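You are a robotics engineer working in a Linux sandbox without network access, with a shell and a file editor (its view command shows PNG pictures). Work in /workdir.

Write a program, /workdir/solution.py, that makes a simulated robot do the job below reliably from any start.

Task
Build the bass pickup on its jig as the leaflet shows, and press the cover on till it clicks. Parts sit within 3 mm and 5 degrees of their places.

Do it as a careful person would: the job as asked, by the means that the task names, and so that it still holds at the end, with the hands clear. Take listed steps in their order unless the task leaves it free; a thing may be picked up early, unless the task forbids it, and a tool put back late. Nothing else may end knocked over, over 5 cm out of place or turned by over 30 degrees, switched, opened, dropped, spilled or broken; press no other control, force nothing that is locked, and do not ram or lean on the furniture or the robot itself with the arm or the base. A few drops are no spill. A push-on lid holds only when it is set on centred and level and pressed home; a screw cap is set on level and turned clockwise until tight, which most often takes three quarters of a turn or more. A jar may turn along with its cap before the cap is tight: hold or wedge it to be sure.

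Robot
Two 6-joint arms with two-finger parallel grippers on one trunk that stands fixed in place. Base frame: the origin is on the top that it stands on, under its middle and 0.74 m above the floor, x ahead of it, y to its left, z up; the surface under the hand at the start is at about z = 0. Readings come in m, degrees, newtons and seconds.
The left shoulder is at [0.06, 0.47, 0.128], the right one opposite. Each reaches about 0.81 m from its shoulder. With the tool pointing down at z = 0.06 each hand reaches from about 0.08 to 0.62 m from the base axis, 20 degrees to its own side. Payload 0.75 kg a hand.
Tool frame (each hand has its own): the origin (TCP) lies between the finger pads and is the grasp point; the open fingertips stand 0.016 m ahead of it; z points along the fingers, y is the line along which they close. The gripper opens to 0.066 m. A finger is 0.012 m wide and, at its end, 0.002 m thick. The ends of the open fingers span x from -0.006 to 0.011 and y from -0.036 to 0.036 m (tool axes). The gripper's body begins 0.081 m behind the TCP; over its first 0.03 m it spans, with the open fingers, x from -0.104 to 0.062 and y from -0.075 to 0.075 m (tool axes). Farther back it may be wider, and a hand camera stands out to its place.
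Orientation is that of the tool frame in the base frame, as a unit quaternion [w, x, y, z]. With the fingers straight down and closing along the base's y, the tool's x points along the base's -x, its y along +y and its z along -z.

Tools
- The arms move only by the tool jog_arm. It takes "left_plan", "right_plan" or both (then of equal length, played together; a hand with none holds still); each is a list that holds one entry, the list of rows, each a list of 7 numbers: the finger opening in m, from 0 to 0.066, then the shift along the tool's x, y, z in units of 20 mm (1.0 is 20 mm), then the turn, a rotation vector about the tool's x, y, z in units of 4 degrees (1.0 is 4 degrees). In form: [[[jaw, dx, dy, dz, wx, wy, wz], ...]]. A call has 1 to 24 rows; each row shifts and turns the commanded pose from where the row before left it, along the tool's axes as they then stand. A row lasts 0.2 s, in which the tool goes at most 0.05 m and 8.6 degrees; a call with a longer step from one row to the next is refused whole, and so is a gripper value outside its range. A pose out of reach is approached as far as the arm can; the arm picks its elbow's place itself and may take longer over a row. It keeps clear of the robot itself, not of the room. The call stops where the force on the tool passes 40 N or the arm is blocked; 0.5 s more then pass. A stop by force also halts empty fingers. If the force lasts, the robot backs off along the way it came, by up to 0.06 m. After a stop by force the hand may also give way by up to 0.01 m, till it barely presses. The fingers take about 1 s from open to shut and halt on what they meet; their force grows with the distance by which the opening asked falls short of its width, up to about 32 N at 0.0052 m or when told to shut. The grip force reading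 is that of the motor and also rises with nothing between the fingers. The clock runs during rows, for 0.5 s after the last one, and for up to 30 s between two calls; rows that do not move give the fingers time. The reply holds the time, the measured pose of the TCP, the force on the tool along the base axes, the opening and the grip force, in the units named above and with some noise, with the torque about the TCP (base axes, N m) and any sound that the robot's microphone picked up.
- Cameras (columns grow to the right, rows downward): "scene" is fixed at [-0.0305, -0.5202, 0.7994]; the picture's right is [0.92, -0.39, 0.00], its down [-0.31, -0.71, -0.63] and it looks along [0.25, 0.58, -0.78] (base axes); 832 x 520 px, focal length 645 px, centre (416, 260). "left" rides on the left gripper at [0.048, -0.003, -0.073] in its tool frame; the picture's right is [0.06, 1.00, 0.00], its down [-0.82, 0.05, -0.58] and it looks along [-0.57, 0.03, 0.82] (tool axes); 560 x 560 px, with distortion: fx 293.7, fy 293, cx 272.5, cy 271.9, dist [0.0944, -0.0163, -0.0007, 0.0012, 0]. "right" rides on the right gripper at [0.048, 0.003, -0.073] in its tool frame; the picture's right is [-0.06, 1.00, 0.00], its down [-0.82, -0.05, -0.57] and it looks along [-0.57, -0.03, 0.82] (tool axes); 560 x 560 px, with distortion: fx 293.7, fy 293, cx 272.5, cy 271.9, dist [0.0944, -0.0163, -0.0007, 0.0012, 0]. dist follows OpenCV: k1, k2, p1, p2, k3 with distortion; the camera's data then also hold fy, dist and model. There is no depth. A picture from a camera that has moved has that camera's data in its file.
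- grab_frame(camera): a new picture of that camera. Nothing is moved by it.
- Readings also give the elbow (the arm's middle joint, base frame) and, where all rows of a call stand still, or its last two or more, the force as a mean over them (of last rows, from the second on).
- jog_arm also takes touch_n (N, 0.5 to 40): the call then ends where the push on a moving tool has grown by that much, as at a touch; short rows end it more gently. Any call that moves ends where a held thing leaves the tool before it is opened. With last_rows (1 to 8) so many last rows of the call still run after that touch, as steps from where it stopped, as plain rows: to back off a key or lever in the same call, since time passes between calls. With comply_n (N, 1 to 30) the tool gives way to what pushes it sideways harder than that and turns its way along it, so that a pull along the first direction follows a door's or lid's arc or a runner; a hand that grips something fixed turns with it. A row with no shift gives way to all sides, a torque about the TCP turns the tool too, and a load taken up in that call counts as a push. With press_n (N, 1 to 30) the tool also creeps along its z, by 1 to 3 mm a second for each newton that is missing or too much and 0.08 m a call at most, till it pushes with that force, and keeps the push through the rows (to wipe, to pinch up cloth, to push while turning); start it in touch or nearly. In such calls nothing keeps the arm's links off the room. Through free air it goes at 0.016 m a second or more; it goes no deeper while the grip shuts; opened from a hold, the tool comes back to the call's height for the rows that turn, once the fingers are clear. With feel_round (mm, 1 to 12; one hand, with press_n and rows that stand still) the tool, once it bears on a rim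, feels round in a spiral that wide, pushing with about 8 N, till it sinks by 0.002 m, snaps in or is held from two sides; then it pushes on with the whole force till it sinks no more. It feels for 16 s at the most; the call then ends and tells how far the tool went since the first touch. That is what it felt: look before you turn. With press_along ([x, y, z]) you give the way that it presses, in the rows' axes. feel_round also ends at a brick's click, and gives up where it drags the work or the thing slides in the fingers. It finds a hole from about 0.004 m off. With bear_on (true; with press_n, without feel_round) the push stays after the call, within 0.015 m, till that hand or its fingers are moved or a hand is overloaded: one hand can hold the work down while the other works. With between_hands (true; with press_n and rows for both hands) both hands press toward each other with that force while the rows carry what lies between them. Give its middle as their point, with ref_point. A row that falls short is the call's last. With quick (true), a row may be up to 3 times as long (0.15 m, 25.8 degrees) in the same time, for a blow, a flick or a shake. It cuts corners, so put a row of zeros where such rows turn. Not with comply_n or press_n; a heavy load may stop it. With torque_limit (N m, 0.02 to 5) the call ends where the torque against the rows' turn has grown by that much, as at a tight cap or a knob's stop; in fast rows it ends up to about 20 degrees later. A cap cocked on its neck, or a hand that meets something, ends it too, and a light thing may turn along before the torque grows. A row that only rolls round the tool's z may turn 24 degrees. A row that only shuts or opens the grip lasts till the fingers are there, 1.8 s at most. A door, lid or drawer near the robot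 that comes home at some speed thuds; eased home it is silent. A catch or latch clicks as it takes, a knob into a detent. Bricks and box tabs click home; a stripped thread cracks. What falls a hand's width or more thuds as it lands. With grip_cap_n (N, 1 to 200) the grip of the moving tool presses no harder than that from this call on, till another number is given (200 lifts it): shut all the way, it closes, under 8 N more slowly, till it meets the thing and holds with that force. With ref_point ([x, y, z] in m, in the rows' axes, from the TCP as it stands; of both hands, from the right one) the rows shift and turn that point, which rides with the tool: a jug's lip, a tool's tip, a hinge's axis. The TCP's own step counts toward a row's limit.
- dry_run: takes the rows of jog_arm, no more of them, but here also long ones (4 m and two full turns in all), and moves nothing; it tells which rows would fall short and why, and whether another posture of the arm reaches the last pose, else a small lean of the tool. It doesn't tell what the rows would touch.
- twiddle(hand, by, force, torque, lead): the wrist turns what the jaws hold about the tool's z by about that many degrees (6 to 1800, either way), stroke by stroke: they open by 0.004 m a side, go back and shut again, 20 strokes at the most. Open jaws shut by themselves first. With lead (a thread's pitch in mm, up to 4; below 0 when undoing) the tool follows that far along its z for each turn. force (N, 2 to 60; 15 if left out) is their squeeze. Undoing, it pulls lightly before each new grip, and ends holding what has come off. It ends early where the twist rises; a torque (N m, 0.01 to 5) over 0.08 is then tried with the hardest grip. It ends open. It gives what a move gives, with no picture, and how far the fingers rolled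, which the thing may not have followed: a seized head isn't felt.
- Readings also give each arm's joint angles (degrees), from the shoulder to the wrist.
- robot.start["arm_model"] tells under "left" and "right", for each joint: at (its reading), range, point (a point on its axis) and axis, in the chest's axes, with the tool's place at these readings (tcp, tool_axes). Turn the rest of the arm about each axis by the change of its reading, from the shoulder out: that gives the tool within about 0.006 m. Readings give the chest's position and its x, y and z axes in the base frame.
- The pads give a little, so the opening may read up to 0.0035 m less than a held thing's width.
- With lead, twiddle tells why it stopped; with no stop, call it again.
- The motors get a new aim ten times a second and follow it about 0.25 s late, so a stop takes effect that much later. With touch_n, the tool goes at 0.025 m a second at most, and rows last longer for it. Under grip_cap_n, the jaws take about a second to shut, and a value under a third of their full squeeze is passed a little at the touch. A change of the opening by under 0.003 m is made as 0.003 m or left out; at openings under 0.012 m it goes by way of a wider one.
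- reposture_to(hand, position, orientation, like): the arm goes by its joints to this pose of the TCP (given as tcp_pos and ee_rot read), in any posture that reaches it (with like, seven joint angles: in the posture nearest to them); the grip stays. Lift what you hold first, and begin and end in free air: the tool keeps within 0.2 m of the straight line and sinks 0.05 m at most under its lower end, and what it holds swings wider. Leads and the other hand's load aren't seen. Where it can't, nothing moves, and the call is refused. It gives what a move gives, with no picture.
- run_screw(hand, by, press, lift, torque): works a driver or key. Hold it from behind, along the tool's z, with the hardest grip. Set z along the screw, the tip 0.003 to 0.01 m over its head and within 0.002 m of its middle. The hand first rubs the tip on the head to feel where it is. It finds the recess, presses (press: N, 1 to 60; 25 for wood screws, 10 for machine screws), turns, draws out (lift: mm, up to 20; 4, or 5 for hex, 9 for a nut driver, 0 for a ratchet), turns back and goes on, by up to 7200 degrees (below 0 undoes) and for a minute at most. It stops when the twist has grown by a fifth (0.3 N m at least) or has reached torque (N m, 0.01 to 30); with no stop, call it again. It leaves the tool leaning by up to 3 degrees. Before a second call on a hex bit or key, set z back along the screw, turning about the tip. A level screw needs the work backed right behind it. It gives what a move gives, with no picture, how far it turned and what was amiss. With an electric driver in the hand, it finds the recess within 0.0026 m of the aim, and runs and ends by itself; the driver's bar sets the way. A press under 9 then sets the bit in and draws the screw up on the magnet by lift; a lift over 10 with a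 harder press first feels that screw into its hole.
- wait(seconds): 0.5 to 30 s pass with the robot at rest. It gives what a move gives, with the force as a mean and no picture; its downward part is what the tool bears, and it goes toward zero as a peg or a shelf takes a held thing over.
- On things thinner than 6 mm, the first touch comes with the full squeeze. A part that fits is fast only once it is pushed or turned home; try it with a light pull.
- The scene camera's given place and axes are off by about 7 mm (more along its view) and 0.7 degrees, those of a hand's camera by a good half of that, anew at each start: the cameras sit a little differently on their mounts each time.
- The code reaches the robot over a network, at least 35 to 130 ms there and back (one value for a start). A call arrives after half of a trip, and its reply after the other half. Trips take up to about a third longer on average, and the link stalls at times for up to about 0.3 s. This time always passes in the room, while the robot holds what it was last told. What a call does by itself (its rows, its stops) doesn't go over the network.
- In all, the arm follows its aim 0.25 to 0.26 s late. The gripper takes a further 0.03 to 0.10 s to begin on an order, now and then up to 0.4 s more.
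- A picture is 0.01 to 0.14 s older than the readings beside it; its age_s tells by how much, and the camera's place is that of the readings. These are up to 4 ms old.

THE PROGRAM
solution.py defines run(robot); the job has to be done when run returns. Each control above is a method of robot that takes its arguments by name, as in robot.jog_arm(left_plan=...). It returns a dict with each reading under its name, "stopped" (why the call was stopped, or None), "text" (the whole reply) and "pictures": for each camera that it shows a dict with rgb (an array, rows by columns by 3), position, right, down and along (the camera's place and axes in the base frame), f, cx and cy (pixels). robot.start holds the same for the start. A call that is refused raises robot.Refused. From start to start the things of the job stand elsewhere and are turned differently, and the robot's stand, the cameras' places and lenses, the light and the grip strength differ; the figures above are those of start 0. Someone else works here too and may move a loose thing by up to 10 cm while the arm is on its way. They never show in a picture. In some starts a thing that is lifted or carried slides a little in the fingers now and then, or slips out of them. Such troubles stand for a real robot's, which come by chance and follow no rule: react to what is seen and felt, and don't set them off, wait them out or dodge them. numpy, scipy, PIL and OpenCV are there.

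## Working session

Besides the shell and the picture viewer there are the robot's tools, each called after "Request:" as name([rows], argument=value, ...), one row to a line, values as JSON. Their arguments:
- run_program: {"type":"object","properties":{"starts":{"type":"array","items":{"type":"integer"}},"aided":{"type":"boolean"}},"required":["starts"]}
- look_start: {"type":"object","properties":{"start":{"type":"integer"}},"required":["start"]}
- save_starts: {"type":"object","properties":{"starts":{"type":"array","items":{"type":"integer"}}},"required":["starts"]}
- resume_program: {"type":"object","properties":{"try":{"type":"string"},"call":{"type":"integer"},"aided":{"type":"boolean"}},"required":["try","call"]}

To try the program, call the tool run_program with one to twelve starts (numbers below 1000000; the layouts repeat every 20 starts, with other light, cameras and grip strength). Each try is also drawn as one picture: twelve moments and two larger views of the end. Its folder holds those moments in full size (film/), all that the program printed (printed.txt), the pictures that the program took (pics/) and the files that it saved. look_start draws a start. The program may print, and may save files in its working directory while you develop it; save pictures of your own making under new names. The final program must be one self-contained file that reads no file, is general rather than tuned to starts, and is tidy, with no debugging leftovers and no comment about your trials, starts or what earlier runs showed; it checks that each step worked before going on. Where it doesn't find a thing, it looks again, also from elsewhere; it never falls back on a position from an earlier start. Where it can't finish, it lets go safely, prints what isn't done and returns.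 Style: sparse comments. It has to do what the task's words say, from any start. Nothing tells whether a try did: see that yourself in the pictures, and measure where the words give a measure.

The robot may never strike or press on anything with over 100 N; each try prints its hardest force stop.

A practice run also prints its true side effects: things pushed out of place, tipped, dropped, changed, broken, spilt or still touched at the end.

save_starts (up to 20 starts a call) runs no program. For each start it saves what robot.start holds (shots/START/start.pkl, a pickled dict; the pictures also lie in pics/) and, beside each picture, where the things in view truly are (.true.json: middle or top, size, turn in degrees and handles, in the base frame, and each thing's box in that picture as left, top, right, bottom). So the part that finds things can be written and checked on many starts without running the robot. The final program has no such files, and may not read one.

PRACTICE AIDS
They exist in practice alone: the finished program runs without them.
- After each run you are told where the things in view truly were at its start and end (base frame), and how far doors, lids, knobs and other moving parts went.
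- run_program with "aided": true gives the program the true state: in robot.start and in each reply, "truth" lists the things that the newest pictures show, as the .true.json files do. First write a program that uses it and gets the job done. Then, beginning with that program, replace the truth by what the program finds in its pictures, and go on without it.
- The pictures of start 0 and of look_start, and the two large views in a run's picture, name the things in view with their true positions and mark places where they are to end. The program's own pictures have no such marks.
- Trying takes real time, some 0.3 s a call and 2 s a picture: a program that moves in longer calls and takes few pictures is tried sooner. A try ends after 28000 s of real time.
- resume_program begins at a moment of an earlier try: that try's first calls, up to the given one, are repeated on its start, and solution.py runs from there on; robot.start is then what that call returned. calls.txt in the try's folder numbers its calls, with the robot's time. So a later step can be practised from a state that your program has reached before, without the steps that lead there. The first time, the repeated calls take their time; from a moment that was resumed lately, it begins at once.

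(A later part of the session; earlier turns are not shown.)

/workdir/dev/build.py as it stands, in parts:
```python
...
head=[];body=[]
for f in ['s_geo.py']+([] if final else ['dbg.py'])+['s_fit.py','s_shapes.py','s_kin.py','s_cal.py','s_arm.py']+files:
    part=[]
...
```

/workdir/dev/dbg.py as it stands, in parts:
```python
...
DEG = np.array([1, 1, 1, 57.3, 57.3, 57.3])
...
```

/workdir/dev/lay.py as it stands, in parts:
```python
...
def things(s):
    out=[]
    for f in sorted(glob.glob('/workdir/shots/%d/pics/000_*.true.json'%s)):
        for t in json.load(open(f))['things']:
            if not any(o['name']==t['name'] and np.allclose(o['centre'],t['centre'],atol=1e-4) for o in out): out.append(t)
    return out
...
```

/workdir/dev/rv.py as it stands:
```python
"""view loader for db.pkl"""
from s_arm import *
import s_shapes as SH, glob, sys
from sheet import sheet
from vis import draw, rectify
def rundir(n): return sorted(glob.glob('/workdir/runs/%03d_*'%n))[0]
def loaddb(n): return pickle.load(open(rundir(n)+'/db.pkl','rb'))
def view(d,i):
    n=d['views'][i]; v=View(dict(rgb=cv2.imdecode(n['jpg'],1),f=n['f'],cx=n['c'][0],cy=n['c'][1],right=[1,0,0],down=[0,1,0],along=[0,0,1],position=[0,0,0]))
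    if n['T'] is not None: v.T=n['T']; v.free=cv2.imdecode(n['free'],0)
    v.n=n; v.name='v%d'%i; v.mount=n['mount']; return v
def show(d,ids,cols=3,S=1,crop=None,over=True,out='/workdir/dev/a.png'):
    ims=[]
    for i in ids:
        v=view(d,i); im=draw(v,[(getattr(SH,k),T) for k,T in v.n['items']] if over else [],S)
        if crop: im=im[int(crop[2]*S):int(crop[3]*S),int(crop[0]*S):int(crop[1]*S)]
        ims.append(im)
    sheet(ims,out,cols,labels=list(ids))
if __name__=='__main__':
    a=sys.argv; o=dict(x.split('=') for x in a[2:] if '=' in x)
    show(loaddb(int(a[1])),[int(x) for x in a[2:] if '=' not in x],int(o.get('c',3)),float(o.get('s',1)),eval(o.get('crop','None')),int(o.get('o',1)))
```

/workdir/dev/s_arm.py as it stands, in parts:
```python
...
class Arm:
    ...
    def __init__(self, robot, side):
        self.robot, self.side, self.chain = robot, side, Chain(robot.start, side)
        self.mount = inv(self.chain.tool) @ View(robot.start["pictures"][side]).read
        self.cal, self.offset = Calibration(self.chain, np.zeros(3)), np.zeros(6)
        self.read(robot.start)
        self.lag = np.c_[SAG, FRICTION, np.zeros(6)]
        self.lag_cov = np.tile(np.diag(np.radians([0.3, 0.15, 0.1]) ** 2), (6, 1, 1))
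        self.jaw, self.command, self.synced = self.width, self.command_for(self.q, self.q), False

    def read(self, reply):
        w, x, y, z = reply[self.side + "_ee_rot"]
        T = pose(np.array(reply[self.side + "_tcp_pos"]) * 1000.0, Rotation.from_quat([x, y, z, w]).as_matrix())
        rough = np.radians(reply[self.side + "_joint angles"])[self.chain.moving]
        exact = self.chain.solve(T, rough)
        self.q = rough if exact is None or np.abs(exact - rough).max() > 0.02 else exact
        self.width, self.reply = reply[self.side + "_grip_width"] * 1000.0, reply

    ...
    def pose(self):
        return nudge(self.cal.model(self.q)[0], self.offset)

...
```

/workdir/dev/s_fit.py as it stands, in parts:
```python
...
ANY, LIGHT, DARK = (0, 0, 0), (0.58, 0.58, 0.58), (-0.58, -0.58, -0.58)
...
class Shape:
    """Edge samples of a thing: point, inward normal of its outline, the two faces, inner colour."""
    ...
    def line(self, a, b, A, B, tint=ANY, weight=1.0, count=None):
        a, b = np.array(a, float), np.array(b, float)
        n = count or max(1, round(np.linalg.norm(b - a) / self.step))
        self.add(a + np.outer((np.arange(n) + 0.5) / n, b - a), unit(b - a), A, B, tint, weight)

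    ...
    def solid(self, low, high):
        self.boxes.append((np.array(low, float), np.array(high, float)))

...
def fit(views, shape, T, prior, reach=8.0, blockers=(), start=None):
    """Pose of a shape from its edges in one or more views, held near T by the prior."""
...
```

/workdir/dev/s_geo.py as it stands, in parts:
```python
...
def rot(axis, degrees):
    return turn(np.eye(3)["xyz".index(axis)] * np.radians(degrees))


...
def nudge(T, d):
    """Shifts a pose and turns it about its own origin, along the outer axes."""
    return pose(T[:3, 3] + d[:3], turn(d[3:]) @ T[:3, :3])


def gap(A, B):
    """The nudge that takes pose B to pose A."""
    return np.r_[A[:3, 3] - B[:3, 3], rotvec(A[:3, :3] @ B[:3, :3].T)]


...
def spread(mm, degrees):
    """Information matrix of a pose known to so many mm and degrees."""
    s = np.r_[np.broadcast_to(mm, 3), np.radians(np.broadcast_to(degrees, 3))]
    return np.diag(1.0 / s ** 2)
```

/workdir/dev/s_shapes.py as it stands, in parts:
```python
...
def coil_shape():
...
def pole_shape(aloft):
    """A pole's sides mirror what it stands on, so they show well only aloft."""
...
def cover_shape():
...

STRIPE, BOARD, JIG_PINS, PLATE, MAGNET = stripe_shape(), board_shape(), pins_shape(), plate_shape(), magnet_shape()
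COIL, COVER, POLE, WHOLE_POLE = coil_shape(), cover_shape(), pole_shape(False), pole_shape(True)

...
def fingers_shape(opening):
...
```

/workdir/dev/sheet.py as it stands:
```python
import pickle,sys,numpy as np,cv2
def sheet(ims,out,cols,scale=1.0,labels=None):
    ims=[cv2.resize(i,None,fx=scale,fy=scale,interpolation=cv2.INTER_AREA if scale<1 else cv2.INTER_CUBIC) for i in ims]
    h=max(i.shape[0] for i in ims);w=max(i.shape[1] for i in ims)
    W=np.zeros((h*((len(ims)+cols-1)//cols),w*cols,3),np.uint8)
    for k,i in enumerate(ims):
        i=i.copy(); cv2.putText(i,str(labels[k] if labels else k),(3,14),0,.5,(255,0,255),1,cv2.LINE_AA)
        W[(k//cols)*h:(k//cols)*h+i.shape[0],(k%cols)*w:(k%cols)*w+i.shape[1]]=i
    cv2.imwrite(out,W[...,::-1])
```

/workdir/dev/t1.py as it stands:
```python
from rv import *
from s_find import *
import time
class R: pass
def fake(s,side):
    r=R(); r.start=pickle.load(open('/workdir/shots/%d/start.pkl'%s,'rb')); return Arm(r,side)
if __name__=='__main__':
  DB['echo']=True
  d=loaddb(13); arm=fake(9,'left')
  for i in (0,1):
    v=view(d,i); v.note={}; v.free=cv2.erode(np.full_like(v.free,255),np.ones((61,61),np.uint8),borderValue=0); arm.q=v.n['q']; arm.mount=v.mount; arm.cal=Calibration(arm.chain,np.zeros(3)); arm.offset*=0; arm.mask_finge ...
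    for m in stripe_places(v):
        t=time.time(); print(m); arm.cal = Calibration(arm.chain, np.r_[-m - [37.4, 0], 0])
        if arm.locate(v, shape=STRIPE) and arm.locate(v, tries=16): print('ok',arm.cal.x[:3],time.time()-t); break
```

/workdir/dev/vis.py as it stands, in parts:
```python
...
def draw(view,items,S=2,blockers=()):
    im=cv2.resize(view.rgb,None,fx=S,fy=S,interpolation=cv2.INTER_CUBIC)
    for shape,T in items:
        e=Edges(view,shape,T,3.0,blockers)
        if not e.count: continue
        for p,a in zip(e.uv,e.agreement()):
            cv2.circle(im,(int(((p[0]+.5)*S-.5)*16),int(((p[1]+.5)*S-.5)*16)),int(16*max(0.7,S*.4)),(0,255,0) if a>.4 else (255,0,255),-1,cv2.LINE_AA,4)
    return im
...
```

Request:
run_program(starts=[22,23,24,25,26,27,30,33,34,36])

```text
start 22: the program ran to its end; ended at 45 s after 32 calls; force stops 0; side effects: none; picture: runs/015_start22/film.png
truly, at the start (base frame, m): pickup baseplate middle [0.206, 0.21, 0.027], turned -90.0 degrees; bar magnet middle [0.281, 0.21, 0.023], turned -90.0 degrees; pickup coil middle [0.361, 0.208, 0.019], turned -55.0 degrees; pickup coil middle [0.372, -0.022, 0.019], turned -120.0 degrees; pole piece middle [0.272, -0.141, 0.023], turned 40.0 degrees; pole piece middle [0.111, -0.142, 0.01], turned -17.0 degrees; pole piece middle [0.345, -0.286, 0.005], turned -1.0 degrees; pole piece middle [0.165, -0.118, 0.023], turned 69.0 degrees; pole piece middle [0.253, -0.091, 0.023], turned -89.0 degrees; pole piece middle [0.187, -0.083, 0.023], turned 47.0 degrees; pole piece middle [0.275, -0.263, 0.023], turned -95.0 degrees; pickup cover middle [0.354, -0.196, 0.023], turned 117.0 degrees; pickup jig middle [0.251, 0.005, 0.026], turned -90.0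 degrees; pickup work board middle [0.276, 0.005, 0.011], turned -90.0 degrees; bass pickup leaflet middle [0.527, 0.027, 0.133], turned -93.0 degrees; flannel middle [0.365, 0.433, 0.02], its own corners [[0.36, 0.536, 0.001], [0.299, 0.426, 0.002], [0.37, 0.309, 0.014], [0.435, 0.53, 0.001]], 30% lying open
truly, at the end (base frame, m): pickup baseplate middle [0.206, 0.21, 0.027], turned -90.0 degrees; bar magnet middle [0.281, 0.21, 0.023], turned -90.0 degrees; pickup coil middle [0.361, 0.208, 0.019], turned -55.0 degrees; pickup coil middle [0.372, -0.022, 0.019], turned -120.0 degrees; pole piece middle [0.272, -0.141, 0.023], turned 40.0 degrees; pole piece middle [0.111, -0.142, 0.01], turned -17.0 degrees; pole piece middle [0.345, -0.286, 0.005], turned -1.0 degrees; pole piece middle [0.165, -0.118, 0.023], turned 69.0 degrees; pole piece middle [0.253, -0.091, 0.023], turned -89.0 degrees; pole piece middle [0.187, -0.083, 0.023], turned 47.0 degrees; pole piece middle [0.275, -0.263, 0.023], turned -95.0 degrees; pickup cover middle [0.354, -0.196, 0.023], turned 117.0 degrees; flannel middle [0.365, 0.433, 0.02], its own corners [[0.36, 0.536, 0.001], [0.299, 0.426, 0.002], [0.37, 0.309, 0.014], [0.435, 0.53, 0.001]], 30% lying open; sanding block middle [0.626, -0.445, 0.015], turned -15.0 degrees; pickup work board middle [0.276, 0.005, 0.011], turned -90.0 degrees; pickup jig middle [0.251, 0.005, 0.026], turned -90.0 degrees

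start 23: the program ran to its end; ended at 48 s after 33 calls; force stops 0; side effects: none; picture: runs/015_start23/film.png
truly, at the start (base frame, m): pickup baseplate middle [0.206, 0.21, 0.027], turned -90.0 degrees; bar magnet middle [0.281, 0.21, 0.023], turned -90.0 degrees; pickup coil middle [0.339, 0.136, 0.019], turned 127.0 degrees; pickup coil middle [0.376, 0.011, 0.019], turned -63.0 degrees; pole piece middle [0.182, 0.076, 0.023], turned 37.0 degrees; pole piece middle [0.257, -0.091, 0.023], turned 144.0 degrees; pole piece middle [0.115, -0.105, 0.01], turned -15.0 degrees; pole piece middle [0.224, -0.286, 0.005], turned 180.0 degrees; pole piece middle [0.198, -0.092, 0.023], turned -150.0 degrees; pole piece middle [0.15, -0.139, 0.005], turned -91.0 degrees; pole piece middle [0.164, -0.183, 0.023], turned 23.0 degrees; pole piece middle [0.275, -0.281, 0.01], turned 14.0 degrees; pickup cover middle [0.328, -0.228, 0.023], turned 179.0 degrees; pickup jig middle [0.251, 0.005, 0.026], turned -90.0 degrees; pickup work board middle [0.276, 0.005, 0.011], turned -90.0 degrees; bass pickup leaflet middle [0.529, -0.057, 0.133], turned -89.0 degrees
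truly, at the end (base frame, m): pickup baseplate middle [0.206, 0.21, 0.027], turned -90.0 degrees; bar magnet middle [0.281, 0.21, 0.023], turned -90.0 degrees; pickup coil middle [0.339, 0.136, 0.019], turned 127.0 degrees; pickup coil middle [0.376, 0.011, 0.019], turned -63.0 degrees; pole piece middle [0.182, 0.076, 0.023], turned 37.0 degrees; pole piece middle [0.257, -0.091, 0.023], turned 144.0 degrees; pole piece middle [0.115, -0.105, 0.01], turned -15.0 degrees; pole piece middle [0.224, -0.286, 0.005], turned 180.0 degrees; pole piece middle [0.198, -0.092, 0.023], turned -150.0 degrees; pole piece middle [0.15, -0.139, 0.005], turned -91.0 degrees; pole piece middle [0.164, -0.183, 0.023], turned 23.0 degrees; pole piece middle [0.275, -0.281, 0.01], turned 14.0 degrees; pickup cover middle [0.328, -0.228, 0.023], turned 179.0 degrees; flannel middle [0.365, 0.433, 0.02], its own corners [[0.36, 0.536, 0.001], [0.299, 0.426, 0.002], [0.37, 0.309, 0.014], [0.435, 0.53, 0.001]], 30% lying open; bass pickup leaflet middle [0.529, -0.057, 0.133], turned -89.0 degrees; sanding block middle [0.626, -0.445, 0.015], turned -15.0 degrees

start 24: the program ran to its end; ended at 45 s after 32 calls; force stops 0; side effects: none; picture: runs/015_start24/film.png
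truly, at the start (base frame, m): pickup baseplate middle [0.206, 0.21, 0.027], turned -90.0 degrees; bar magnet middle [0.281, 0.21, 0.023], turned -90.0 degrees; pickup coil middle [0.483, 0.268, 0.006], turned -146.0 degrees; pickup coil middle [0.413, 0.092, 0.011], turned 92.0 degrees; pole piece middle [0.125, -0.151, 0.01], turned 175.0 degrees; pole piece middle [0.177, -0.116, 0.023], turned 61.0 degrees; pole piece middle [0.121, -0.128, 0.01], turned 92.0 degrees; pole piece middle [0.284, -0.177, 0.023], turned 64.0 degrees; pole piece middle [0.179, -0.051, 0.023], turned 59.0 degrees; pole piece middle [0.228, 0.126, 0.023], turned 45.0 degrees; pole piece middle [0.248, -0.202, 0.023], turned -90.0 degrees; pole piece middle [0.155, -0.244, 0.01], turned -114.0 degrees; pickup cover middle [0.34, -0.248, 0.023], turned -34.0 degrees; pickup jig middle [0.251, 0.005, 0.026], turned -90.0 degrees; pickup work board middle [0.276, 0.005, 0.011], turned -90.0 degrees; bass pickup leaflet middle [0.529, -0.003, 0.133], turned -91.0 degrees
truly, at the end (base frame, m): pickup baseplate middle [0.206, 0.21, 0.027], turned -90.0 degrees; bar magnet middle [0.281, 0.21, 0.023], turned -90.0 degrees; pickup coil middle [0.483, 0.268, 0.006], turned -146.0 degrees; pickup coil middle [0.413, 0.092, 0.011], turned 92.0 degrees; pole piece middle [0.125, -0.151, 0.01], turned 175.0 degrees; pole piece middle [0.177, -0.116, 0.023], turned 61.0 degrees; pole piece middle [0.121, -0.128, 0.01], turned 92.0 degrees; pole piece middle [0.284, -0.177, 0.023], turned 64.0 degrees; pole piece middle [0.179, -0.051, 0.023], turned 59.0 degrees; pole piece middle [0.228, 0.126, 0.023], turned 45.0 degrees; pole piece middle [0.248, -0.202, 0.023], turned -90.0 degrees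; pole piece middle [0.155, -0.244, 0.01], turned -114.0 degrees; pickup cover middle [0.34, -0.248, 0.023], turned -34.0 degrees; flannel middle [0.365, 0.433, 0.02], its own corners [[0.36, 0.536, 0.001], [0.299, 0.426, 0.002], [0.37, 0.309, 0.014], [0.435, 0.53, 0.001]], 30% lying open; sanding block middle [0.626, -0.445, 0.015], turned -15.0 degrees; pickup work board middle [0.276, 0.005, 0.011], turned -90.0 degrees

start 25: the program crashed; ended at 4 s after 4 calls; force stops 0; side effects: none; picture: runs/015_start25/film.png
truly, at the start (base frame, m): pickup baseplate middle [0.156, 0.16, 0.027], turned -90.0 degrees; bar magnet middle [0.231, 0.16, 0.023], turned -90.0 degrees; pickup coil middle [0.304, 0.17, 0.019], turned -90.0 degrees; pickup coil middle [0.317, 0.059, 0.019], turned -91.0 degrees; pole piece middle [0.178, -0.142, 0.023], turned -156.0 degrees; pole piece middle [0.124, -0.224, 0.023], turned -34.0 degrees; pole piece middle [0.1, -0.25, 0.01], turned -55.0 degrees; pole piece middle [0.154, -0.288, 0.023], turned -90.0 degrees; pole piece middle [0.127, 0.004, 0.023], turned -30.0 degrees; pole piece middle [0.098, -0.205, 0.01], turned 58.0 degrees; pole piece middle [0.17, 0.053, 0.023], turned 35.0 degrees; pole piece middle [0.276, -0.331, 0.01], turned -14.0 degrees; pickup cover middle [0.169, -0.344, 0.018], turned -13.0 degrees; flannel middle [0.315, 0.383, 0.02], its own corners [[0.31, 0.486, 0.001], [0.249, 0.376, 0.002], [0.32, 0.259, 0.014], [0.385, 0.48, 0.001]], 30% lying open; glue bottle middle [0.586, 0.685, 0.088], turned -70.0 degrees; bass pickup leaflet middle [0.456, -0.06, 0.133], turned -90.0 degrees
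truly, at the end (base frame, m): pickup baseplate middle [0.156, 0.16, 0.027], turned -90.0 degrees; bar magnet middle [0.231, 0.16, 0.023], turned -90.0 degrees; pickup coil middle [0.304, 0.17, 0.019], turned -90.0 degrees; pickup coil middle [0.317, 0.059, 0.019], turned -91.0 degrees; pole piece middle [0.178, -0.142, 0.023], turned -156.0 degrees; pole piece middle [0.124, -0.224, 0.023], turned -34.0 degrees; pole piece middle [0.1, -0.25, 0.01], turned -55.0 degrees; pole piece middle [0.154, -0.288, 0.023], turned -90.0 degrees; pole piece middle [0.127, 0.004, 0.023], turned -30.0 degrees; pole piece middle [0.098, -0.205, 0.01], turned 58.0 degrees; pole piece middle [0.17, 0.053, 0.023], turned 35.0 degrees; pole piece middle [0.276, -0.331, 0.01], turned -14.0 degrees; pickup cover middle [0.169, -0.344, 0.018], turned -13.0 degrees; flannel middle [0.315, 0.383, 0.02], its own corners [[0.31, 0.486, 0.001], [0.249, 0.376, 0.002], [0.32, 0.259, 0.014], [0.385, 0.48, 0.001]], 30% lying open; sanding block middle [0.576, -0.495, 0.015], turned -15.0 degrees; glue bottle middle [0.586, 0.685, 0.088], turned -70.0 degrees
Traceback (most recent call last):
  File "solution.py", line 923, in run
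    try: main(robot)
         ~~~~^^^^^^^
  File "solution.py", line 911, in main
    find_board(a)
    ~~~~~~~~~~^^^
  File "solution.py", line 896, in find_board
    arm.move(hand_at((x, y * side, 200), -heading * side))
    ~~~~~~~~^^^^^^^^^^^^^^^^^^^^^^^^^^^^^^^^^^^^^^^^^^^^^^
  File "solution.py", line 651, in move
    if not self.glide(commands, mm, rest=rest):
           ~~~~~~~~~~^^^^^^^^^^^^^^^^^^^^^^^^^
  File "solution.py", line 611, in glide
    return self.send(commands + [last] * rest, **options)
           ~~~~~~~~~^^^^^^^^^^^^^^^^^^^^^^^^^^^^^^^^^^^^^
  File "solution.py", line 592, in send
    reply = self.robot.jog_arm(**{self.side + "_plan": [rows[k:k + 24]]}, **options)
Refused: 0.0661 is not a number from 0 to 0.066

start 26: the program ran to its end; ended at 42 s after 32 calls; force stops 0; side effects: none; picture: runs/015_start26/film.png
truly, at the start (base frame, m): pickup baseplate middle [0.206, 0.11, 0.027], turned -90.0 degrees; bar magnet middle [0.281, 0.11, 0.023], turned -90.0 degrees; pickup coil middle [0.354, 0.12, 0.019], turned -90.0 degrees; pickup coil middle [0.378, 0.011, 0.019], turned -108.0 degrees; pole piece middle [0.241, -0.199, 0.023], turned -28.0 degrees; pole piece middle [0.117, -0.272, 0.01], turned 94.0 degrees; pole piece middle [0.196, -0.207, 0.023], turned 66.0 degrees; pole piece middle [0.14, -0.378, 0.01], turned -82.0 degrees; pole piece middle [0.143, -0.249, 0.01], turned -54.0 degrees; pole piece middle [0.174, -0.249, 0.023], turned 134.0 degrees; pole piece middle [0.152, -0.29, 0.01], turned 148.0 degrees; pole piece middle [0.402, -0.346, 0.005], turned -88.0 degrees; pickup cover middle [0.351, -0.272, 0.023], turned 38.0 degrees; pickup jig middle [0.251, -0.095, 0.026], turned -90.0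 degrees; pickup work board middle [0.276, -0.095, 0.011], turned -90.0 degrees; bass pickup leaflet middle [0.531, -0.126, 0.133], turned -85.0 degrees
truly, at the end (base frame, m): pickup baseplate middle [0.206, 0.11, 0.027], turned -90.0 degrees; bar magnet middle [0.281, 0.11, 0.023], turned -90.0 degrees; pickup coil middle [0.354, 0.12, 0.019], turned -90.0 degrees; pickup coil middle [0.378, 0.011, 0.019], turned -108.0 degrees; pole piece middle [0.241, -0.199, 0.023], turned -28.0 degrees; pole piece middle [0.117, -0.272, 0.01], turned 94.0 degrees; pole piece middle [0.196, -0.207, 0.023], turned 66.0 degrees; pole piece middle [0.14, -0.378, 0.01], turned -82.0 degrees; pole piece middle [0.143, -0.249, 0.01], turned -54.0 degrees; pole piece middle [0.174, -0.249, 0.023], turned 134.0 degrees; pole piece middle [0.152, -0.29, 0.01], turned 148.0 degrees; pole piece middle [0.402, -0.346, 0.005], turned -88.0 degrees; pickup cover middle [0.351, -0.272, 0.023], turned 38.0 degrees; flannel middle [0.365, 0.333, 0.02], its own corners [[0.36, 0.436, 0.001], [0.299, 0.326, 0.002], [0.37, 0.209, 0.014], [0.435, 0.43, 0.001]], 30% lying open; sanding block middle [0.626, -0.545, 0.015], turned -15.0 degrees; pickup work board middle [0.276, -0.095, 0.011], turned -90.0 degrees

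start 27: the program ran to its end; ended at 46 s after 32 calls; force stops 0; side effects: none; picture: runs/015_start27/film.png
truly, at the start (base frame, m): pickup baseplate middle [0.206, 0.21, 0.027], turned -90.0 degrees; bar magnet middle [0.281, 0.21, 0.023], turned -90.0 degrees; pickup coil middle [0.387, 0.261, 0.019], turned 40.0 degrees; pickup coil middle [0.367, -0.148, 0.019], turned 117.0 degrees; pole piece middle [0.175, -0.111, 0.023], turned 95.0 degrees; pole piece middle [0.165, -0.136, 0.023], turned -13.0 degrees; pole piece middle [0.259, 0.106, 0.023], turned -97.0 degrees; pole piece middle [0.401, -0.212, 0.005], turned -89.0 degrees; pole piece middle [0.28, -0.173, 0.023], turned -65.0 degrees; pole piece middle [0.107, -0.163, 0.01], turned 68.0 degrees; pole piece middle [0.139, -0.191, 0.01], turned 159.0 degrees; pole piece middle [0.164, -0.266, 0.023], turned 22.0 degrees; pickup cover middle [0.314, -0.295, 0.019], turned 127.0 degrees; pickup jig middle [0.251, 0.005, 0.026], turned -90.0 degrees; bass pickup leaflet middle [0.525, -0.006, 0.133], turned -91.0 degrees; pickup work board middle [0.276, 0.005, 0.011], turned -90.0 degrees
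truly, at the end (base frame, m): pickup baseplate middle [0.206, 0.21, 0.027], turned -90.0 degrees; bar magnet middle [0.281, 0.21, 0.023], turned -90.0 degrees; pickup coil middle [0.387, 0.261, 0.019], turned 40.0 degrees; pickup coil middle [0.367, -0.148, 0.019], turned 117.0 degrees; pole piece middle [0.175, -0.111, 0.023], turned 95.0 degrees; pole piece middle [0.165, -0.136, 0.023], turned -13.0 degrees; pole piece middle [0.259, 0.106, 0.023], turned -97.0 degrees; pole piece middle [0.401, -0.212, 0.005], turned -89.0 degrees; pole piece middle [0.28, -0.173, 0.023], turned -65.0 degrees; pole piece middle [0.107, -0.163, 0.01], turned 68.0 degrees; pole piece middle [0.139, -0.191, 0.01], turned 159.0 degrees; pole piece middle [0.164, -0.266, 0.023], turned 22.0 degrees; pickup cover middle [0.314, -0.295, 0.019], turned 127.0 degrees; flannel middle [0.365, 0.433, 0.02], its own corners [[0.36, 0.536, 0.001], [0.299, 0.426, 0.002], [0.37, 0.309, 0.014], [0.435, 0.53, 0.001]], 30% lying open; sanding block middle [0.626, -0.445, 0.015], turned -15.0 degrees; pickup work board middle [0.276, 0.005, 0.011], turned -90.0 degrees

start 30: the program crashed; ended at 4 s after 4 calls; force stops 0; side effects: none; picture: runs/015_start30/film.png
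truly, at the start (base frame, m): pickup baseplate middle [0.206, 0.21, 0.027], turned -90.0 degrees; bar magnet middle [0.281, 0.21, 0.023], turned -90.0 degrees; pickup coil middle [0.404, 0.159, 0.006], turned -90.0 degrees; pickup coil middle [0.336, -0.134, 0.019], turned -168.0 degrees; pole piece middle [0.27, -0.202, 0.023], turned -94.0 degrees; pole piece middle [0.269, -0.113, 0.023], turned -67.0 degrees; pole piece middle [0.139, -0.164, 0.01], turned 64.0 degrees; pole piece middle [0.151, -0.217, 0.005], turned 86.0 degrees; pole piece middle [0.149, -0.128, 0.01], turned 142.0 degrees; pole piece middle [0.179, -0.131, 0.023], turned -49.0 degrees; pole piece middle [0.129, -0.201, 0.01], turned -147.0 degrees; pole piece middle [0.147, -0.262, 0.01], turned -76.0 degrees; pickup cover middle [0.27, -0.289, 0.018], turned -6.0 degrees; pickup jig middle [0.251, 0.005, 0.026], turned -90.0 degrees; pickup work board middle [0.276, 0.005, 0.011], turned -90.0 degrees; bass pickup leaflet middle [0.534, -0.032, 0.133], turned -91.0 degrees
truly, at the end (base frame, m): pickup baseplate middle [0.206, 0.21, 0.027], turned -90.0 degrees; bar magnet middle [0.281, 0.21, 0.023], turned -90.0 degrees; pickup coil middle [0.404, 0.159, 0.006], turned -90.0 degrees; pickup coil middle [0.336, -0.134, 0.019], turned -168.0 degrees; pole piece middle [0.27, -0.202, 0.023], turned -94.0 degrees; pole piece middle [0.269, -0.113, 0.023], turned -67.0 degrees; pole piece middle [0.139, -0.164, 0.01], turned 64.0 degrees; pole piece middle [0.151, -0.217, 0.005], turned 86.0 degrees; pole piece middle [0.149, -0.128, 0.01], turned 142.0 degrees; pole piece middle [0.179, -0.131, 0.023], turned -49.0 degrees; pole piece middle [0.129, -0.201, 0.01], turned -147.0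 degrees; pole piece middle [0.147, -0.262, 0.01], turned -76.0 degrees; pickup cover middle [0.27, -0.289, 0.018], turned -6.0 degrees; pickup jig middle [0.251, 0.005, 0.026], turned -90.0 degrees; pickup work board middle [0.276, 0.005, 0.011], turned -90.0 degrees; bass pickup leaflet middle [0.534, -0.032, 0.133], turned -91.0 degrees
Traceback (most recent call last):
  File "solution.py", line 923, in run
    try: main(robot)
         ~~~~^^^^^^^
  File "solution.py", line 911, in main
    find_board(a)
    ~~~~~~~~~~^^^
  File "solution.py", line 896, in find_board
    arm.move(hand_at((x, y * side, 200), -heading * side))
    ~~~~~~~~^^^^^^^^^^^^^^^^^^^^^^^^^^^^^^^^^^^^^^^^^^^^^^
  File "solution.py", line 651, in move
    if not self.glide(commands, mm, rest=rest):
           ~~~~~~~~~~^^^^^^^^^^^^^^^^^^^^^^^^^
  File "solution.py", line 611, in glide
    return self.send(commands + [last] * rest, **options)
           ~~~~~~~~~^^^^^^^^^^^^^^^^^^^^^^^^^^^^^^^^^^^^^
  File "solution.py", line 592, in send
    reply = self.robot.jog_arm(**{self.side + "_plan": [rows[k:k + 24]]}, **options)
Refused: 0.0661 is not a number from 0 to 0.066

start 33: the program ran to its end; ended at 43 s after 32 calls; force stops 0; side effects: none; picture: runs/015_start33/film.png
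truly, at the start (base frame, m): pickup baseplate middle [0.106, 0.21, 0.027], turned -90.0 degrees; bar magnet middle [0.181, 0.21, 0.023], turned -90.0 degrees; pickup coil middle [0.285, 0.25, 0.019], turned 171.0 degrees; pickup coil middle [0.281, -0.001, 0.019], turned 138.0 degrees; pole piece middle [0.025, 0.128, 0.01], turned -17.0 degrees; pole piece middle [0.081, -0.058, 0.023], turned 1.0 degrees; pole piece middle [0.073, -0.177, 0.023], turned 2.0 degrees; pole piece middle [0.162, -0.297, 0.01], turned -43.0 degrees; pole piece middle [0.074, -0.113, 0.023], turned -23.0 degrees; pole piece middle [0.141, -0.103, 0.023], turned -35.0 degrees; pole piece middle [0.178, -0.093, 0.023], turned -76.0 degrees; pole piece middle [0.153, -0.26, 0.023], turned 103.0 degrees; pickup cover middle [0.046, -0.291, 0.017], turned -176.0 degrees; flannel middle [0.265, 0.433, 0.02], its own corners [[0.26, 0.536, 0.001], [0.199, 0.426, 0.002], [0.27, 0.309, 0.014], [0.335, 0.53, 0.001]], 30% lying open; sanding block middle [0.526, -0.445, 0.015], turned -15.0 degrees; art brush middle [0.536, -0.62, 0.126], turned 9.0 degrees
truly, at the end (base frame, m): pickup baseplate middle [0.106, 0.21, 0.027], turned -90.0 degrees; bar magnet middle [0.181, 0.21, 0.023], turned -90.0 degrees; pickup coil middle [0.285, 0.25, 0.019], turned 171.0 degrees; pickup coil middle [0.281, -0.001, 0.019], turned 138.0 degrees; pole piece middle [0.025, 0.128, 0.01], turned -17.0 degrees; pole piece middle [0.081, -0.058, 0.023], turned 1.0 degrees; pole piece middle [0.073, -0.177, 0.023], turned 2.0 degrees; pole piece middle [0.162, -0.297, 0.01], turned -43.0 degrees; pole piece middle [0.074, -0.113, 0.023], turned -23.0 degrees; pole piece middle [0.141, -0.103, 0.023], turned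 -35.0 degrees; pole piece middle [0.178, -0.093, 0.023], turned -76.0 degrees; pole piece middle [0.153, -0.26, 0.023], turned 103.0 degrees; pickup cover middle [0.046, -0.291, 0.017], turned -176.0 degrees; flannel middle [0.265, 0.433, 0.02], its own corners [[0.26, 0.536, 0.001], [0.199, 0.426, 0.002], [0.27, 0.309, 0.014], [0.335, 0.53, 0.001]], 30% lying open; sanding block middle [0.526, -0.445, 0.015], turned -15.0 degrees; pickup work board middle [0.176, 0.005, 0.011], turned -90.0 degrees

start 34: the program crashed; ended at 4 s after 4 calls; force stops 0; side effects: none; picture: runs/015_start34/film.png
truly, at the start (base frame, m): pickup baseplate middle [0.156, 0.16, 0.027], turned -90.0 degrees; bar magnet middle [0.231, 0.16, 0.023], turned -90.0 degrees; pickup coil middle [0.329, 0.182, 0.019], turned -159.0 degrees; pickup coil middle [0.32, -0.18, 0.019], turned 175.0 degrees; pole piece middle [0.099, -0.23, 0.01], turned -161.0 degrees; pole piece middle [0.074, -0.176, 0.01], turned 23.0 degrees; pole piece middle [0.159, -0.145, 0.023], turned -105.0 degrees; pole piece middle [0.11, -0.336, 0.01], turned 134.0 degrees; pole piece middle [0.103, -0.161, 0.01], turned 162.0 degrees; pole piece middle [0.185, 0.068, 0.023], turned 72.0 degrees; pole piece middle [0.12, -0.191, 0.023], turned 33.0 degrees; pole piece middle [0.147, -0.324, 0.023], turned 13.0 degrees; pickup cover middle [0.268, -0.303, 0.023], turned -72.0 degrees; pickup jig middle [0.201, -0.045, 0.026], turned -90.0 degrees; pickup work board middle [0.226, -0.045, 0.011], turned -90.0 degrees; bass pickup leaflet middle [0.486, -0.045, 0.133], turned -90.0 degrees
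truly, at the end (base frame, m): pickup baseplate middle [0.156, 0.16, 0.027], turned -90.0 degrees; bar magnet middle [0.231, 0.16, 0.023], turned -90.0 degrees; pickup coil middle [0.329, 0.182, 0.019], turned -159.0 degrees; pickup coil middle [0.32, -0.18, 0.019], turned 175.0 degrees; pole piece middle [0.099, -0.23, 0.01], turned -161.0 degrees; pole piece middle [0.074, -0.176, 0.01], turned 23.0 degrees; pole piece middle [0.159, -0.145, 0.023], turned -105.0 degrees; pole piece middle [0.11, -0.336, 0.01], turned 134.0 degrees; pole piece middle [0.103, -0.161, 0.01], turned 162.0 degrees; pole piece middle [0.185, 0.068, 0.023], turned 72.0 degrees; pole piece middle [0.12, -0.191, 0.023], turned 33.0 degrees; pole piece middle [0.147, -0.324, 0.023], turned 13.0 degrees; pickup cover middle [0.268, -0.303, 0.023], turned -72.0 degrees; pickup jig middle [0.201, -0.045, 0.026], turned -90.0 degrees; pickup work board middle [0.226, -0.045, 0.011], turned -90.0 degrees; bass pickup leaflet middle [0.486, -0.045, 0.133], turned -90.0 degrees
Traceback (most recent call last):
  File "solution.py", line 923, in run
    try: main(robot)
         ~~~~^^^^^^^
  File "solution.py", line 911, in main
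    find_board(a)
    ~~~~~~~~~~^^^
  File "solution.py", line 896, in find_board
    arm.move(hand_at((x, y * side, 200), -heading * side))
    ~~~~~~~~^^^^^^^^^^^^^^^^^^^^^^^^^^^^^^^^^^^^^^^^^^^^^^
  File "solution.py", line 651, in move
    if not self.glide(commands, mm, rest=rest):
           ~~~~~~~~~~^^^^^^^^^^^^^^^^^^^^^^^^^
  File "solution.py", line 611, in glide
    return self.send(commands + [last] * rest, **options)
           ~~~~~~~~~^^^^^^^^^^^^^^^^^^^^^^^^^^^^^^^^^^^^^
  File "solution.py", line 592, in send
    reply = self.robot.jog_arm(**{self.side + "_plan": [rows[k:k + 24]]}, **options)
Refused: 0.0661 is not a number from 0 to 0.066

start 36: the program ran to its end; ended at 47 s after 33 calls; force stops 0; side effects: none; picture: runs/015_start36/film.png
truly, at the start (base frame, m): pickup baseplate middle [0.206, 0.21, 0.027], turned -90.0 degrees; bar magnet middle [0.281, 0.21, 0.023], turned -90.0 degrees; pickup coil middle [0.374, -0.117, 0.019], turned 17.0 degrees; pickup coil middle [0.374, 0.105, 0.019], turned -78.0 degrees; pole piece middle [0.163, 0.113, 0.023], turned 41.0 degrees; pole piece middle [0.151, -0.113, 0.005], turned 82.0 degrees; pole piece middle [0.148, -0.202, 0.01], turned 18.0 degrees; pole piece middle [0.302, -0.222, 0.023], turned 56.0 degrees; pole piece middle [0.25, -0.102, 0.023], turned 22.0 degrees; pole piece middle [0.278, -0.189, 0.023], turned 107.0 degrees; pole piece middle [0.115, -0.149, 0.01], turned 120.0 degrees; pole piece middle [0.206, -0.269, 0.023], turned -122.0 degrees; pickup cover middle [0.316, -0.297, 0.019], turned 125.0 degrees; pickup jig middle [0.251, 0.005, 0.026], turned -90.0 degrees; bass pickup leaflet middle [0.536, -0.008, 0.133], turned -88.0 degrees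; pickup work board middle [0.276, 0.005, 0.011], turned -90.0 degrees
truly, at the end (base frame, m): pickup baseplate middle [0.206, 0.21, 0.027], turned -90.0 degrees; bar magnet middle [0.281, 0.21, 0.023], turned -90.0 degrees; pickup coil middle [0.374, -0.117, 0.019], turned 17.0 degrees; pickup coil middle [0.374, 0.105, 0.019], turned -78.0 degrees; pole piece middle [0.163, 0.113, 0.023], turned 41.0 degrees; pole piece middle [0.151, -0.113, 0.005], turned 82.0 degrees; pole piece middle [0.148, -0.202, 0.01], turned 18.0 degrees; pole piece middle [0.302, -0.222, 0.023], turned 56.0 degrees; pole piece middle [0.25, -0.102, 0.023], turned 22.0 degrees; pole piece middle [0.278, -0.189, 0.023], turned 107.0 degrees; pole piece middle [0.115, -0.149, 0.01], turned 120.0 degrees; pole piece middle [0.206, -0.269, 0.023], turned -122.0 degrees; pickup cover middle [0.316, -0.297, 0.019], turned 125.0 degrees; flannel middle [0.365, 0.433, 0.02], its own corners [[0.36, 0.536, 0.001], [0.299, 0.426, 0.002], [0.37, 0.309, 0.014], [0.435, 0.53, 0.001]], 30% lying open; sanding block middle [0.626, -0.445, 0.015], turned -15.0 degrees; pickup work board middle [0.276, 0.005, 0.011], turned -90.0 degrees
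```

```bash
cd /workdir/dev
python - <<'EOF'
s=open('s_arm.py').read()
s=s.replace("self.jaw, self.command, self.synced = self.width, self","self.jaw, self.command, self.synced = 66.0, self")
open('s_arm.py','w').write(s)
s=open('rv.py').read()
s=s.replace("def rundir(n): return sorted(glob.glob('/workdir/runs/%03d_*'%n))[0]","def rundir(n):\n    n=str(n).split('_'); return sorted(glob.glob('/workdir/runs/%03d_start%s'%(int(n[0]),n[1] if n[1:] else '*')))[0]")
s=s.replace("loaddb(int(a[1]))","loaddb(a[1])")
open('rv.py','w').write(s)
s=open('s_shapes.py').read()
s=s.replace('''STRIPE, BOARD, JIG_PINS''','''def leaflet_shape():
    """The leaflet's front face, with z up its slope."""
    s = Shape(6.0)
    corners = [(0, 210, 200), (0, 210, 0), (0, -210, 0), (0, -210, 200)]
    for a, b in zip(corners, corners[1:]):
        s.line(a, b, (-1, 0, 0), (-1, 0, 0), LIGHT)
    s.solid((1, -212, 0), (3, 212, 285))
    return s


STRIPE, BOARD, JIG_PINS''')
s=s.replace("COIL, COVER, POLE, WHOLE_POLE = coil_shape(), cover_shape(), pole_shape(False), pole_shape(True)","COIL, COVER, POLE, WHOLE_POLE, LEAFLET = coil_shape(), cover_shape(), pole_shape(False), pole_shape(True), leaflet_shape()")
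open('s_shapes.py','w').write(s)
EOF
grep -h "look" ../runs/015*/dbg.txt | awk '{print $5}' | sort -n | head -12 | tr '\n' ' '; grep -h "fingers" ../runs/015*/dbg.txt | awk '{print $4}' | sort -n | head -5 | tr '\n' ' '; echo; grep -h "t \[" ../runs/015*/dbg.txt | cut -c1-140
cat > t3.py <<'EOF'
from t1 import *
from lay import things
RUNS=['14_9','15_22','15_23','15_24','15_26','15_27','15_33','15_36']
def load(r):
    d=loaddb(r); V=[view(d,i) for i in range(len(d['views'])) if d['views'][i]['T'] is not None]
    s=int(r.split('_')[1])%20; T=things(s); p=[t for t in T if t['name']=='pickup baseplate'][0]; j=np.array(p['centre'])*1000-[-45,205,0]; j[2]=0
    for t in T: t['c']=np.array(t['centre'])*1000-j
    return V,T,j
if __name__=='__main__':
  for r in RUNS:
    V,T,j=load(r); t=time.time()
    L=pose((183,0,0),rot('y',20))
    fs=[fit(V,LEAFLET,L,spread([12,40,.3],[.3,1,4]),25,[(BOARD,pose())],nudge(L,np.r_[0,y,0,0,0,0])) for y in (-50,-15,20)]
    f=max(fs,key=lambda f:f.score); print(r,np.array([f.score for f in fs]),f.count,gap(f.T,L)*DEG,[(x['c'][:2],x['yaw']) for x in T if 'leaf' in x['name']],round(time.time()-t,1))
EOF
python t3.py
```

```text
0.22 0.55 0.57 0.59 0.67 0.69 0.69 0.70 0.70 0.70 0.71 0.72 0.56 0.71 0.84 0.85 0.86 
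  21.8 left [-262.94   -4.87    0.37] [-0.01  0.08 -0.16  0.03 -2.94  0.8   0.    0.38 -0.    0.07  0.62 -0.  ]
  44.8 right [-249.75   -4.51    0.3 ] [ 0.03  0.05 -0.03  0.02  0.4   0.4   0.   -0.05 -0.13  0.07 -0.08  0.  ]
  23.5 left [-254.66   -5.04    1.65] [ 0.02 -0.21  0.29  0.19 -1.69 -2.48  0.    0.08  0.29 -0.01 -0.    0.  ]
  47.6 right [-257.17   -0.32   -0.33] [ 1.38  0.01 -0.14 -4.17 -1.75  1.8   0.    0.13 -0.3   0.94  0.69 -0.  ]
  21.9 left [-248.97   -5.71    1.19] [-0.04 -0.37  0.26  0.38  0.2  -2.46  0.    0.31  0.3  -0.11  0.17  0.  ]
  45.3 right [-250.69   -2.41    0.57] [ 0.7  -0.24  0.16 -2.26 -0.3   4.79  0.   -0.08  0.26  0.98  0.1   0.  ]
  19.1 left [-249.41   97.02    1.06] [-0.38  0.28  0.21  1.71  0.3  -1.37  0.   -0.22 -0.91 -0.03  2.13  0.  ]
  42.2 right [-250.28   97.      1.94] [ 0.78  0.12 -0.11 -2.32  0.09 -1.99  0.    0.04  0.33  0.51  0.13  0.  ]
  22.3 left [-266.14  -14.05   -0.54] [-2.78  0.21  0.19  2.05  0.06 -5.04  0.   -2.54  0.36  0.21 -0.04 -0.  ]
  45.6 right [-255.14   -6.18    1.68] [-0.72 -0.11 -0.15  2.15 -1.46  2.22  0.   -0.44  0.14 -0.65 -0.09  0.  ]
  18.6 left [-154.08   -4.85    0.92] [-0.66 -0.46  0.15  2.18 -0.92  0.98  0.    0.28  0.39 -2.83  0.26 -0.  ]
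  42.6 right [-149.42   -4.68    0.99] [-0.04  0.1  -0.21  0.07  0.91 -3.57  0.   -0.11 -0.44 -0.51 -0.5   0.  ]
  23.6 left [-252.41   -3.62    2.78] [-0.41 -0.35  0.35  1.75 -1.54  1.15  0.   -0.36  0.52 -0.68 -0.45 -0.  ]
  46.7 right [-256.88   -5.08    0.17] [-0.15  0.01 -0.2   0.6  -1.58  0.47  0.   -0.12 -0.04 -0.24  0.54  0.  ]
14_9 [0.89 0.89 0.89] 842 [ -2.01 -11.53   4.58   0.04   8.82  -0.16] [(array([276., -11.]), -90.0)] 0.4
15_22 [0.55 0.93 0.93] 1104 [-1.92 25.97  4.58  0.23  9.07 -2.76] [(array([276.,  22.]), -93.0)] 0.4
15_23 [0.91 0.57 0.55] 1073 [ -0.4  -63.09   4.44  -0.09   9.16   0.97] [(array([278., -61.]), -89.0)] 0.4
15_24 [0.8  0.89 0.89] 1101 [-0.37 -6.57  4.92  0.09  9.15 -1.  ] [(array([278.,  -8.]), -91.0)] 0.4
15_26 [0.92 0.92 0.58] 1006 [  2.63 -38.45   4.77  -0.42   9.27   4.64] [(array([280., -31.]), -85.0)] 0.5
15_27 [0.58 0.73 0.73] 1119 [-3.44 -9.99  3.94  0.22  8.23 -1.37] [(array([274., -11.]), -91.0)] 0.5
15_33 [0.68 0.91 0.91] 895 [ 6.91 -0.03  4.24  0.06  8.77  0.04] [(array([285.,   0.]), -90.0)] 0.5
15_36 [0.92 0.92 0.71] 1091 [  7.36 -16.14   4.73  -0.17   9.04   1.9 ] [(array([285., -13.]), -88.0)] 0.5
```

```bash
cd /workdir/dev; grep -H "look\|stripe" ../runs/015_start27/dbg.txt | cut -d: -f2 | head -12; grep -H "look.* 0.22 [0-9]\|look.* 0.5[0-9] [0-9]" ../runs/015*/dbg.txt | cut -c12-; python - <<'EOF'
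from rv import *
d=loaddb('15_27'); ims=[draw(view(d,i),[(BOARD,pose())],1) for i in range(4)]
sheet(ims,'a.png',4,0.8)
EOF
```

```text
   9.7 stripe [217.91  14.58]
   9.7   look left v0 0.97 100 [-5.49  4.39 12.27 -0.4  -1.21 -2.66]
   9.7   look left v0 0.90 717 [ 7.57  3.08 -1.   -0.9   2.13 -0.02]
  12.9   look left v1 0.87 622 [-1.23  4.28 -0.09 -0.03  0.17  0.01]
  14.9   look left v2 0.84 551 [ 0.46 -1.28 -6.93 -0.35  0.05  0.93]
  17.5   look left v3 0.55 413 [ 1.12  4.99  5.65 -0.55 -0.05  1.2 ]
  20.2   look left v4 0.79 577 [ 8.38 -1.3  -0.43 -0.72 -0.48  1.21]
  22.3   look left v5 0.22 210 [-0. -0. -0.  0. -0. -0.]
  29.2 stripe [221.82  -8.97]
  29.2   look right v6 0.96 100 [-4.8  -1.2   9.87  0.12 -1.14 -2.86]
  29.2   look right v6 0.86 561 [ 7.12 -6.66 -2.37  1.82  1.94  0.11]
  31.8   look right v7 0.89 523 [ 0.21  0.61 -1.58 -0.13  0.02  0.01]
_start24/dbg.txt:  45.3   look right v13 0.59 117 [ 0.23 -0.55 -0.4  -0.12  0.01 -0.04]
_start26/dbg.txt:  42.2   look right v13 0.57 104 [ 0.35 -0.22  0.2  -0.01 -0.09 -0.03]
_start27/dbg.txt:  17.5   look left v3 0.55 413 [ 1.12  4.99  5.65 -0.55 -0.05  1.2 ]
_start27/dbg.txt:  22.3   look left v5 0.22 210 [-0. -0. -0.  0. -0. -0.]
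_start33/dbg.txt:  26.5   look right v6 0.97 98 [2.6  2.51 2.   0.52 0.28 3.14]
```

View /workdir/dev/a.png

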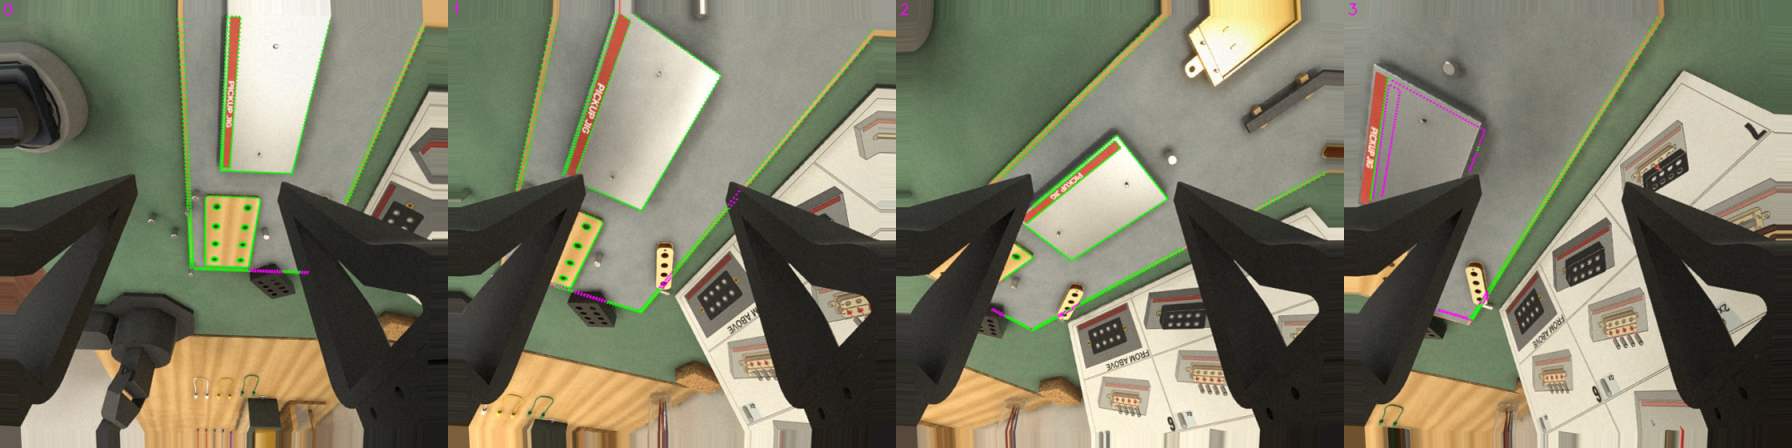

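```bash
cd /workdir/dev; grep "left fingers" ../runs/015_start27/dbg.txt; python - <<'EOF'
from rv import *
import copy
d=loaddb('15_27'); ims=[]
print([round(x['width'],1) for x in d['views']])
for i in range(3):
    v=view(d,i); v.free=cv2.erode(np.full_like(v.free,255),np.ones((41,41),np.uint8),borderValue=0); v.T=v.mount; ims.append(draw(v,[(fingers_shape(v.n['width']),pose())],1))
sheet(ims,'a.png',3,1)
EOF
```

```text
   1.0 left fingers 0.56 [ 6.86  0.16 -4.08 -0.16 -0.18 -1.01]
   9.7 left fingers 0.71 [ 6.28 -1.   -3.73 -0.64  0.12 -1.36]
  12.9 left fingers 0.97 [ 3.64  4.02 -9.97 -0.12  0.01  1.22]
  14.9 left fingers 0.97 [-0.03  0.41 -0.09  0.13  0.04  0.18]
  17.5 left fingers 0.95 [-0.01  0.09 -0.01  0.03  0.01  0.03]
  20.2 left fingers 0.96 [ 0.    0.14  0.01  0.05 -0.01  0.05]
  22.3 left fingers 0.97 [ 0.04 -0.05 -0.02 -0.03 -0.02 -0.01]
[66.0, 66.0, 66.0, 66.0, 66.0, 66.0, 66.0, 66.0, 66.0, 66.0, 66.0, 66.0, 66.0, 66.0]
```

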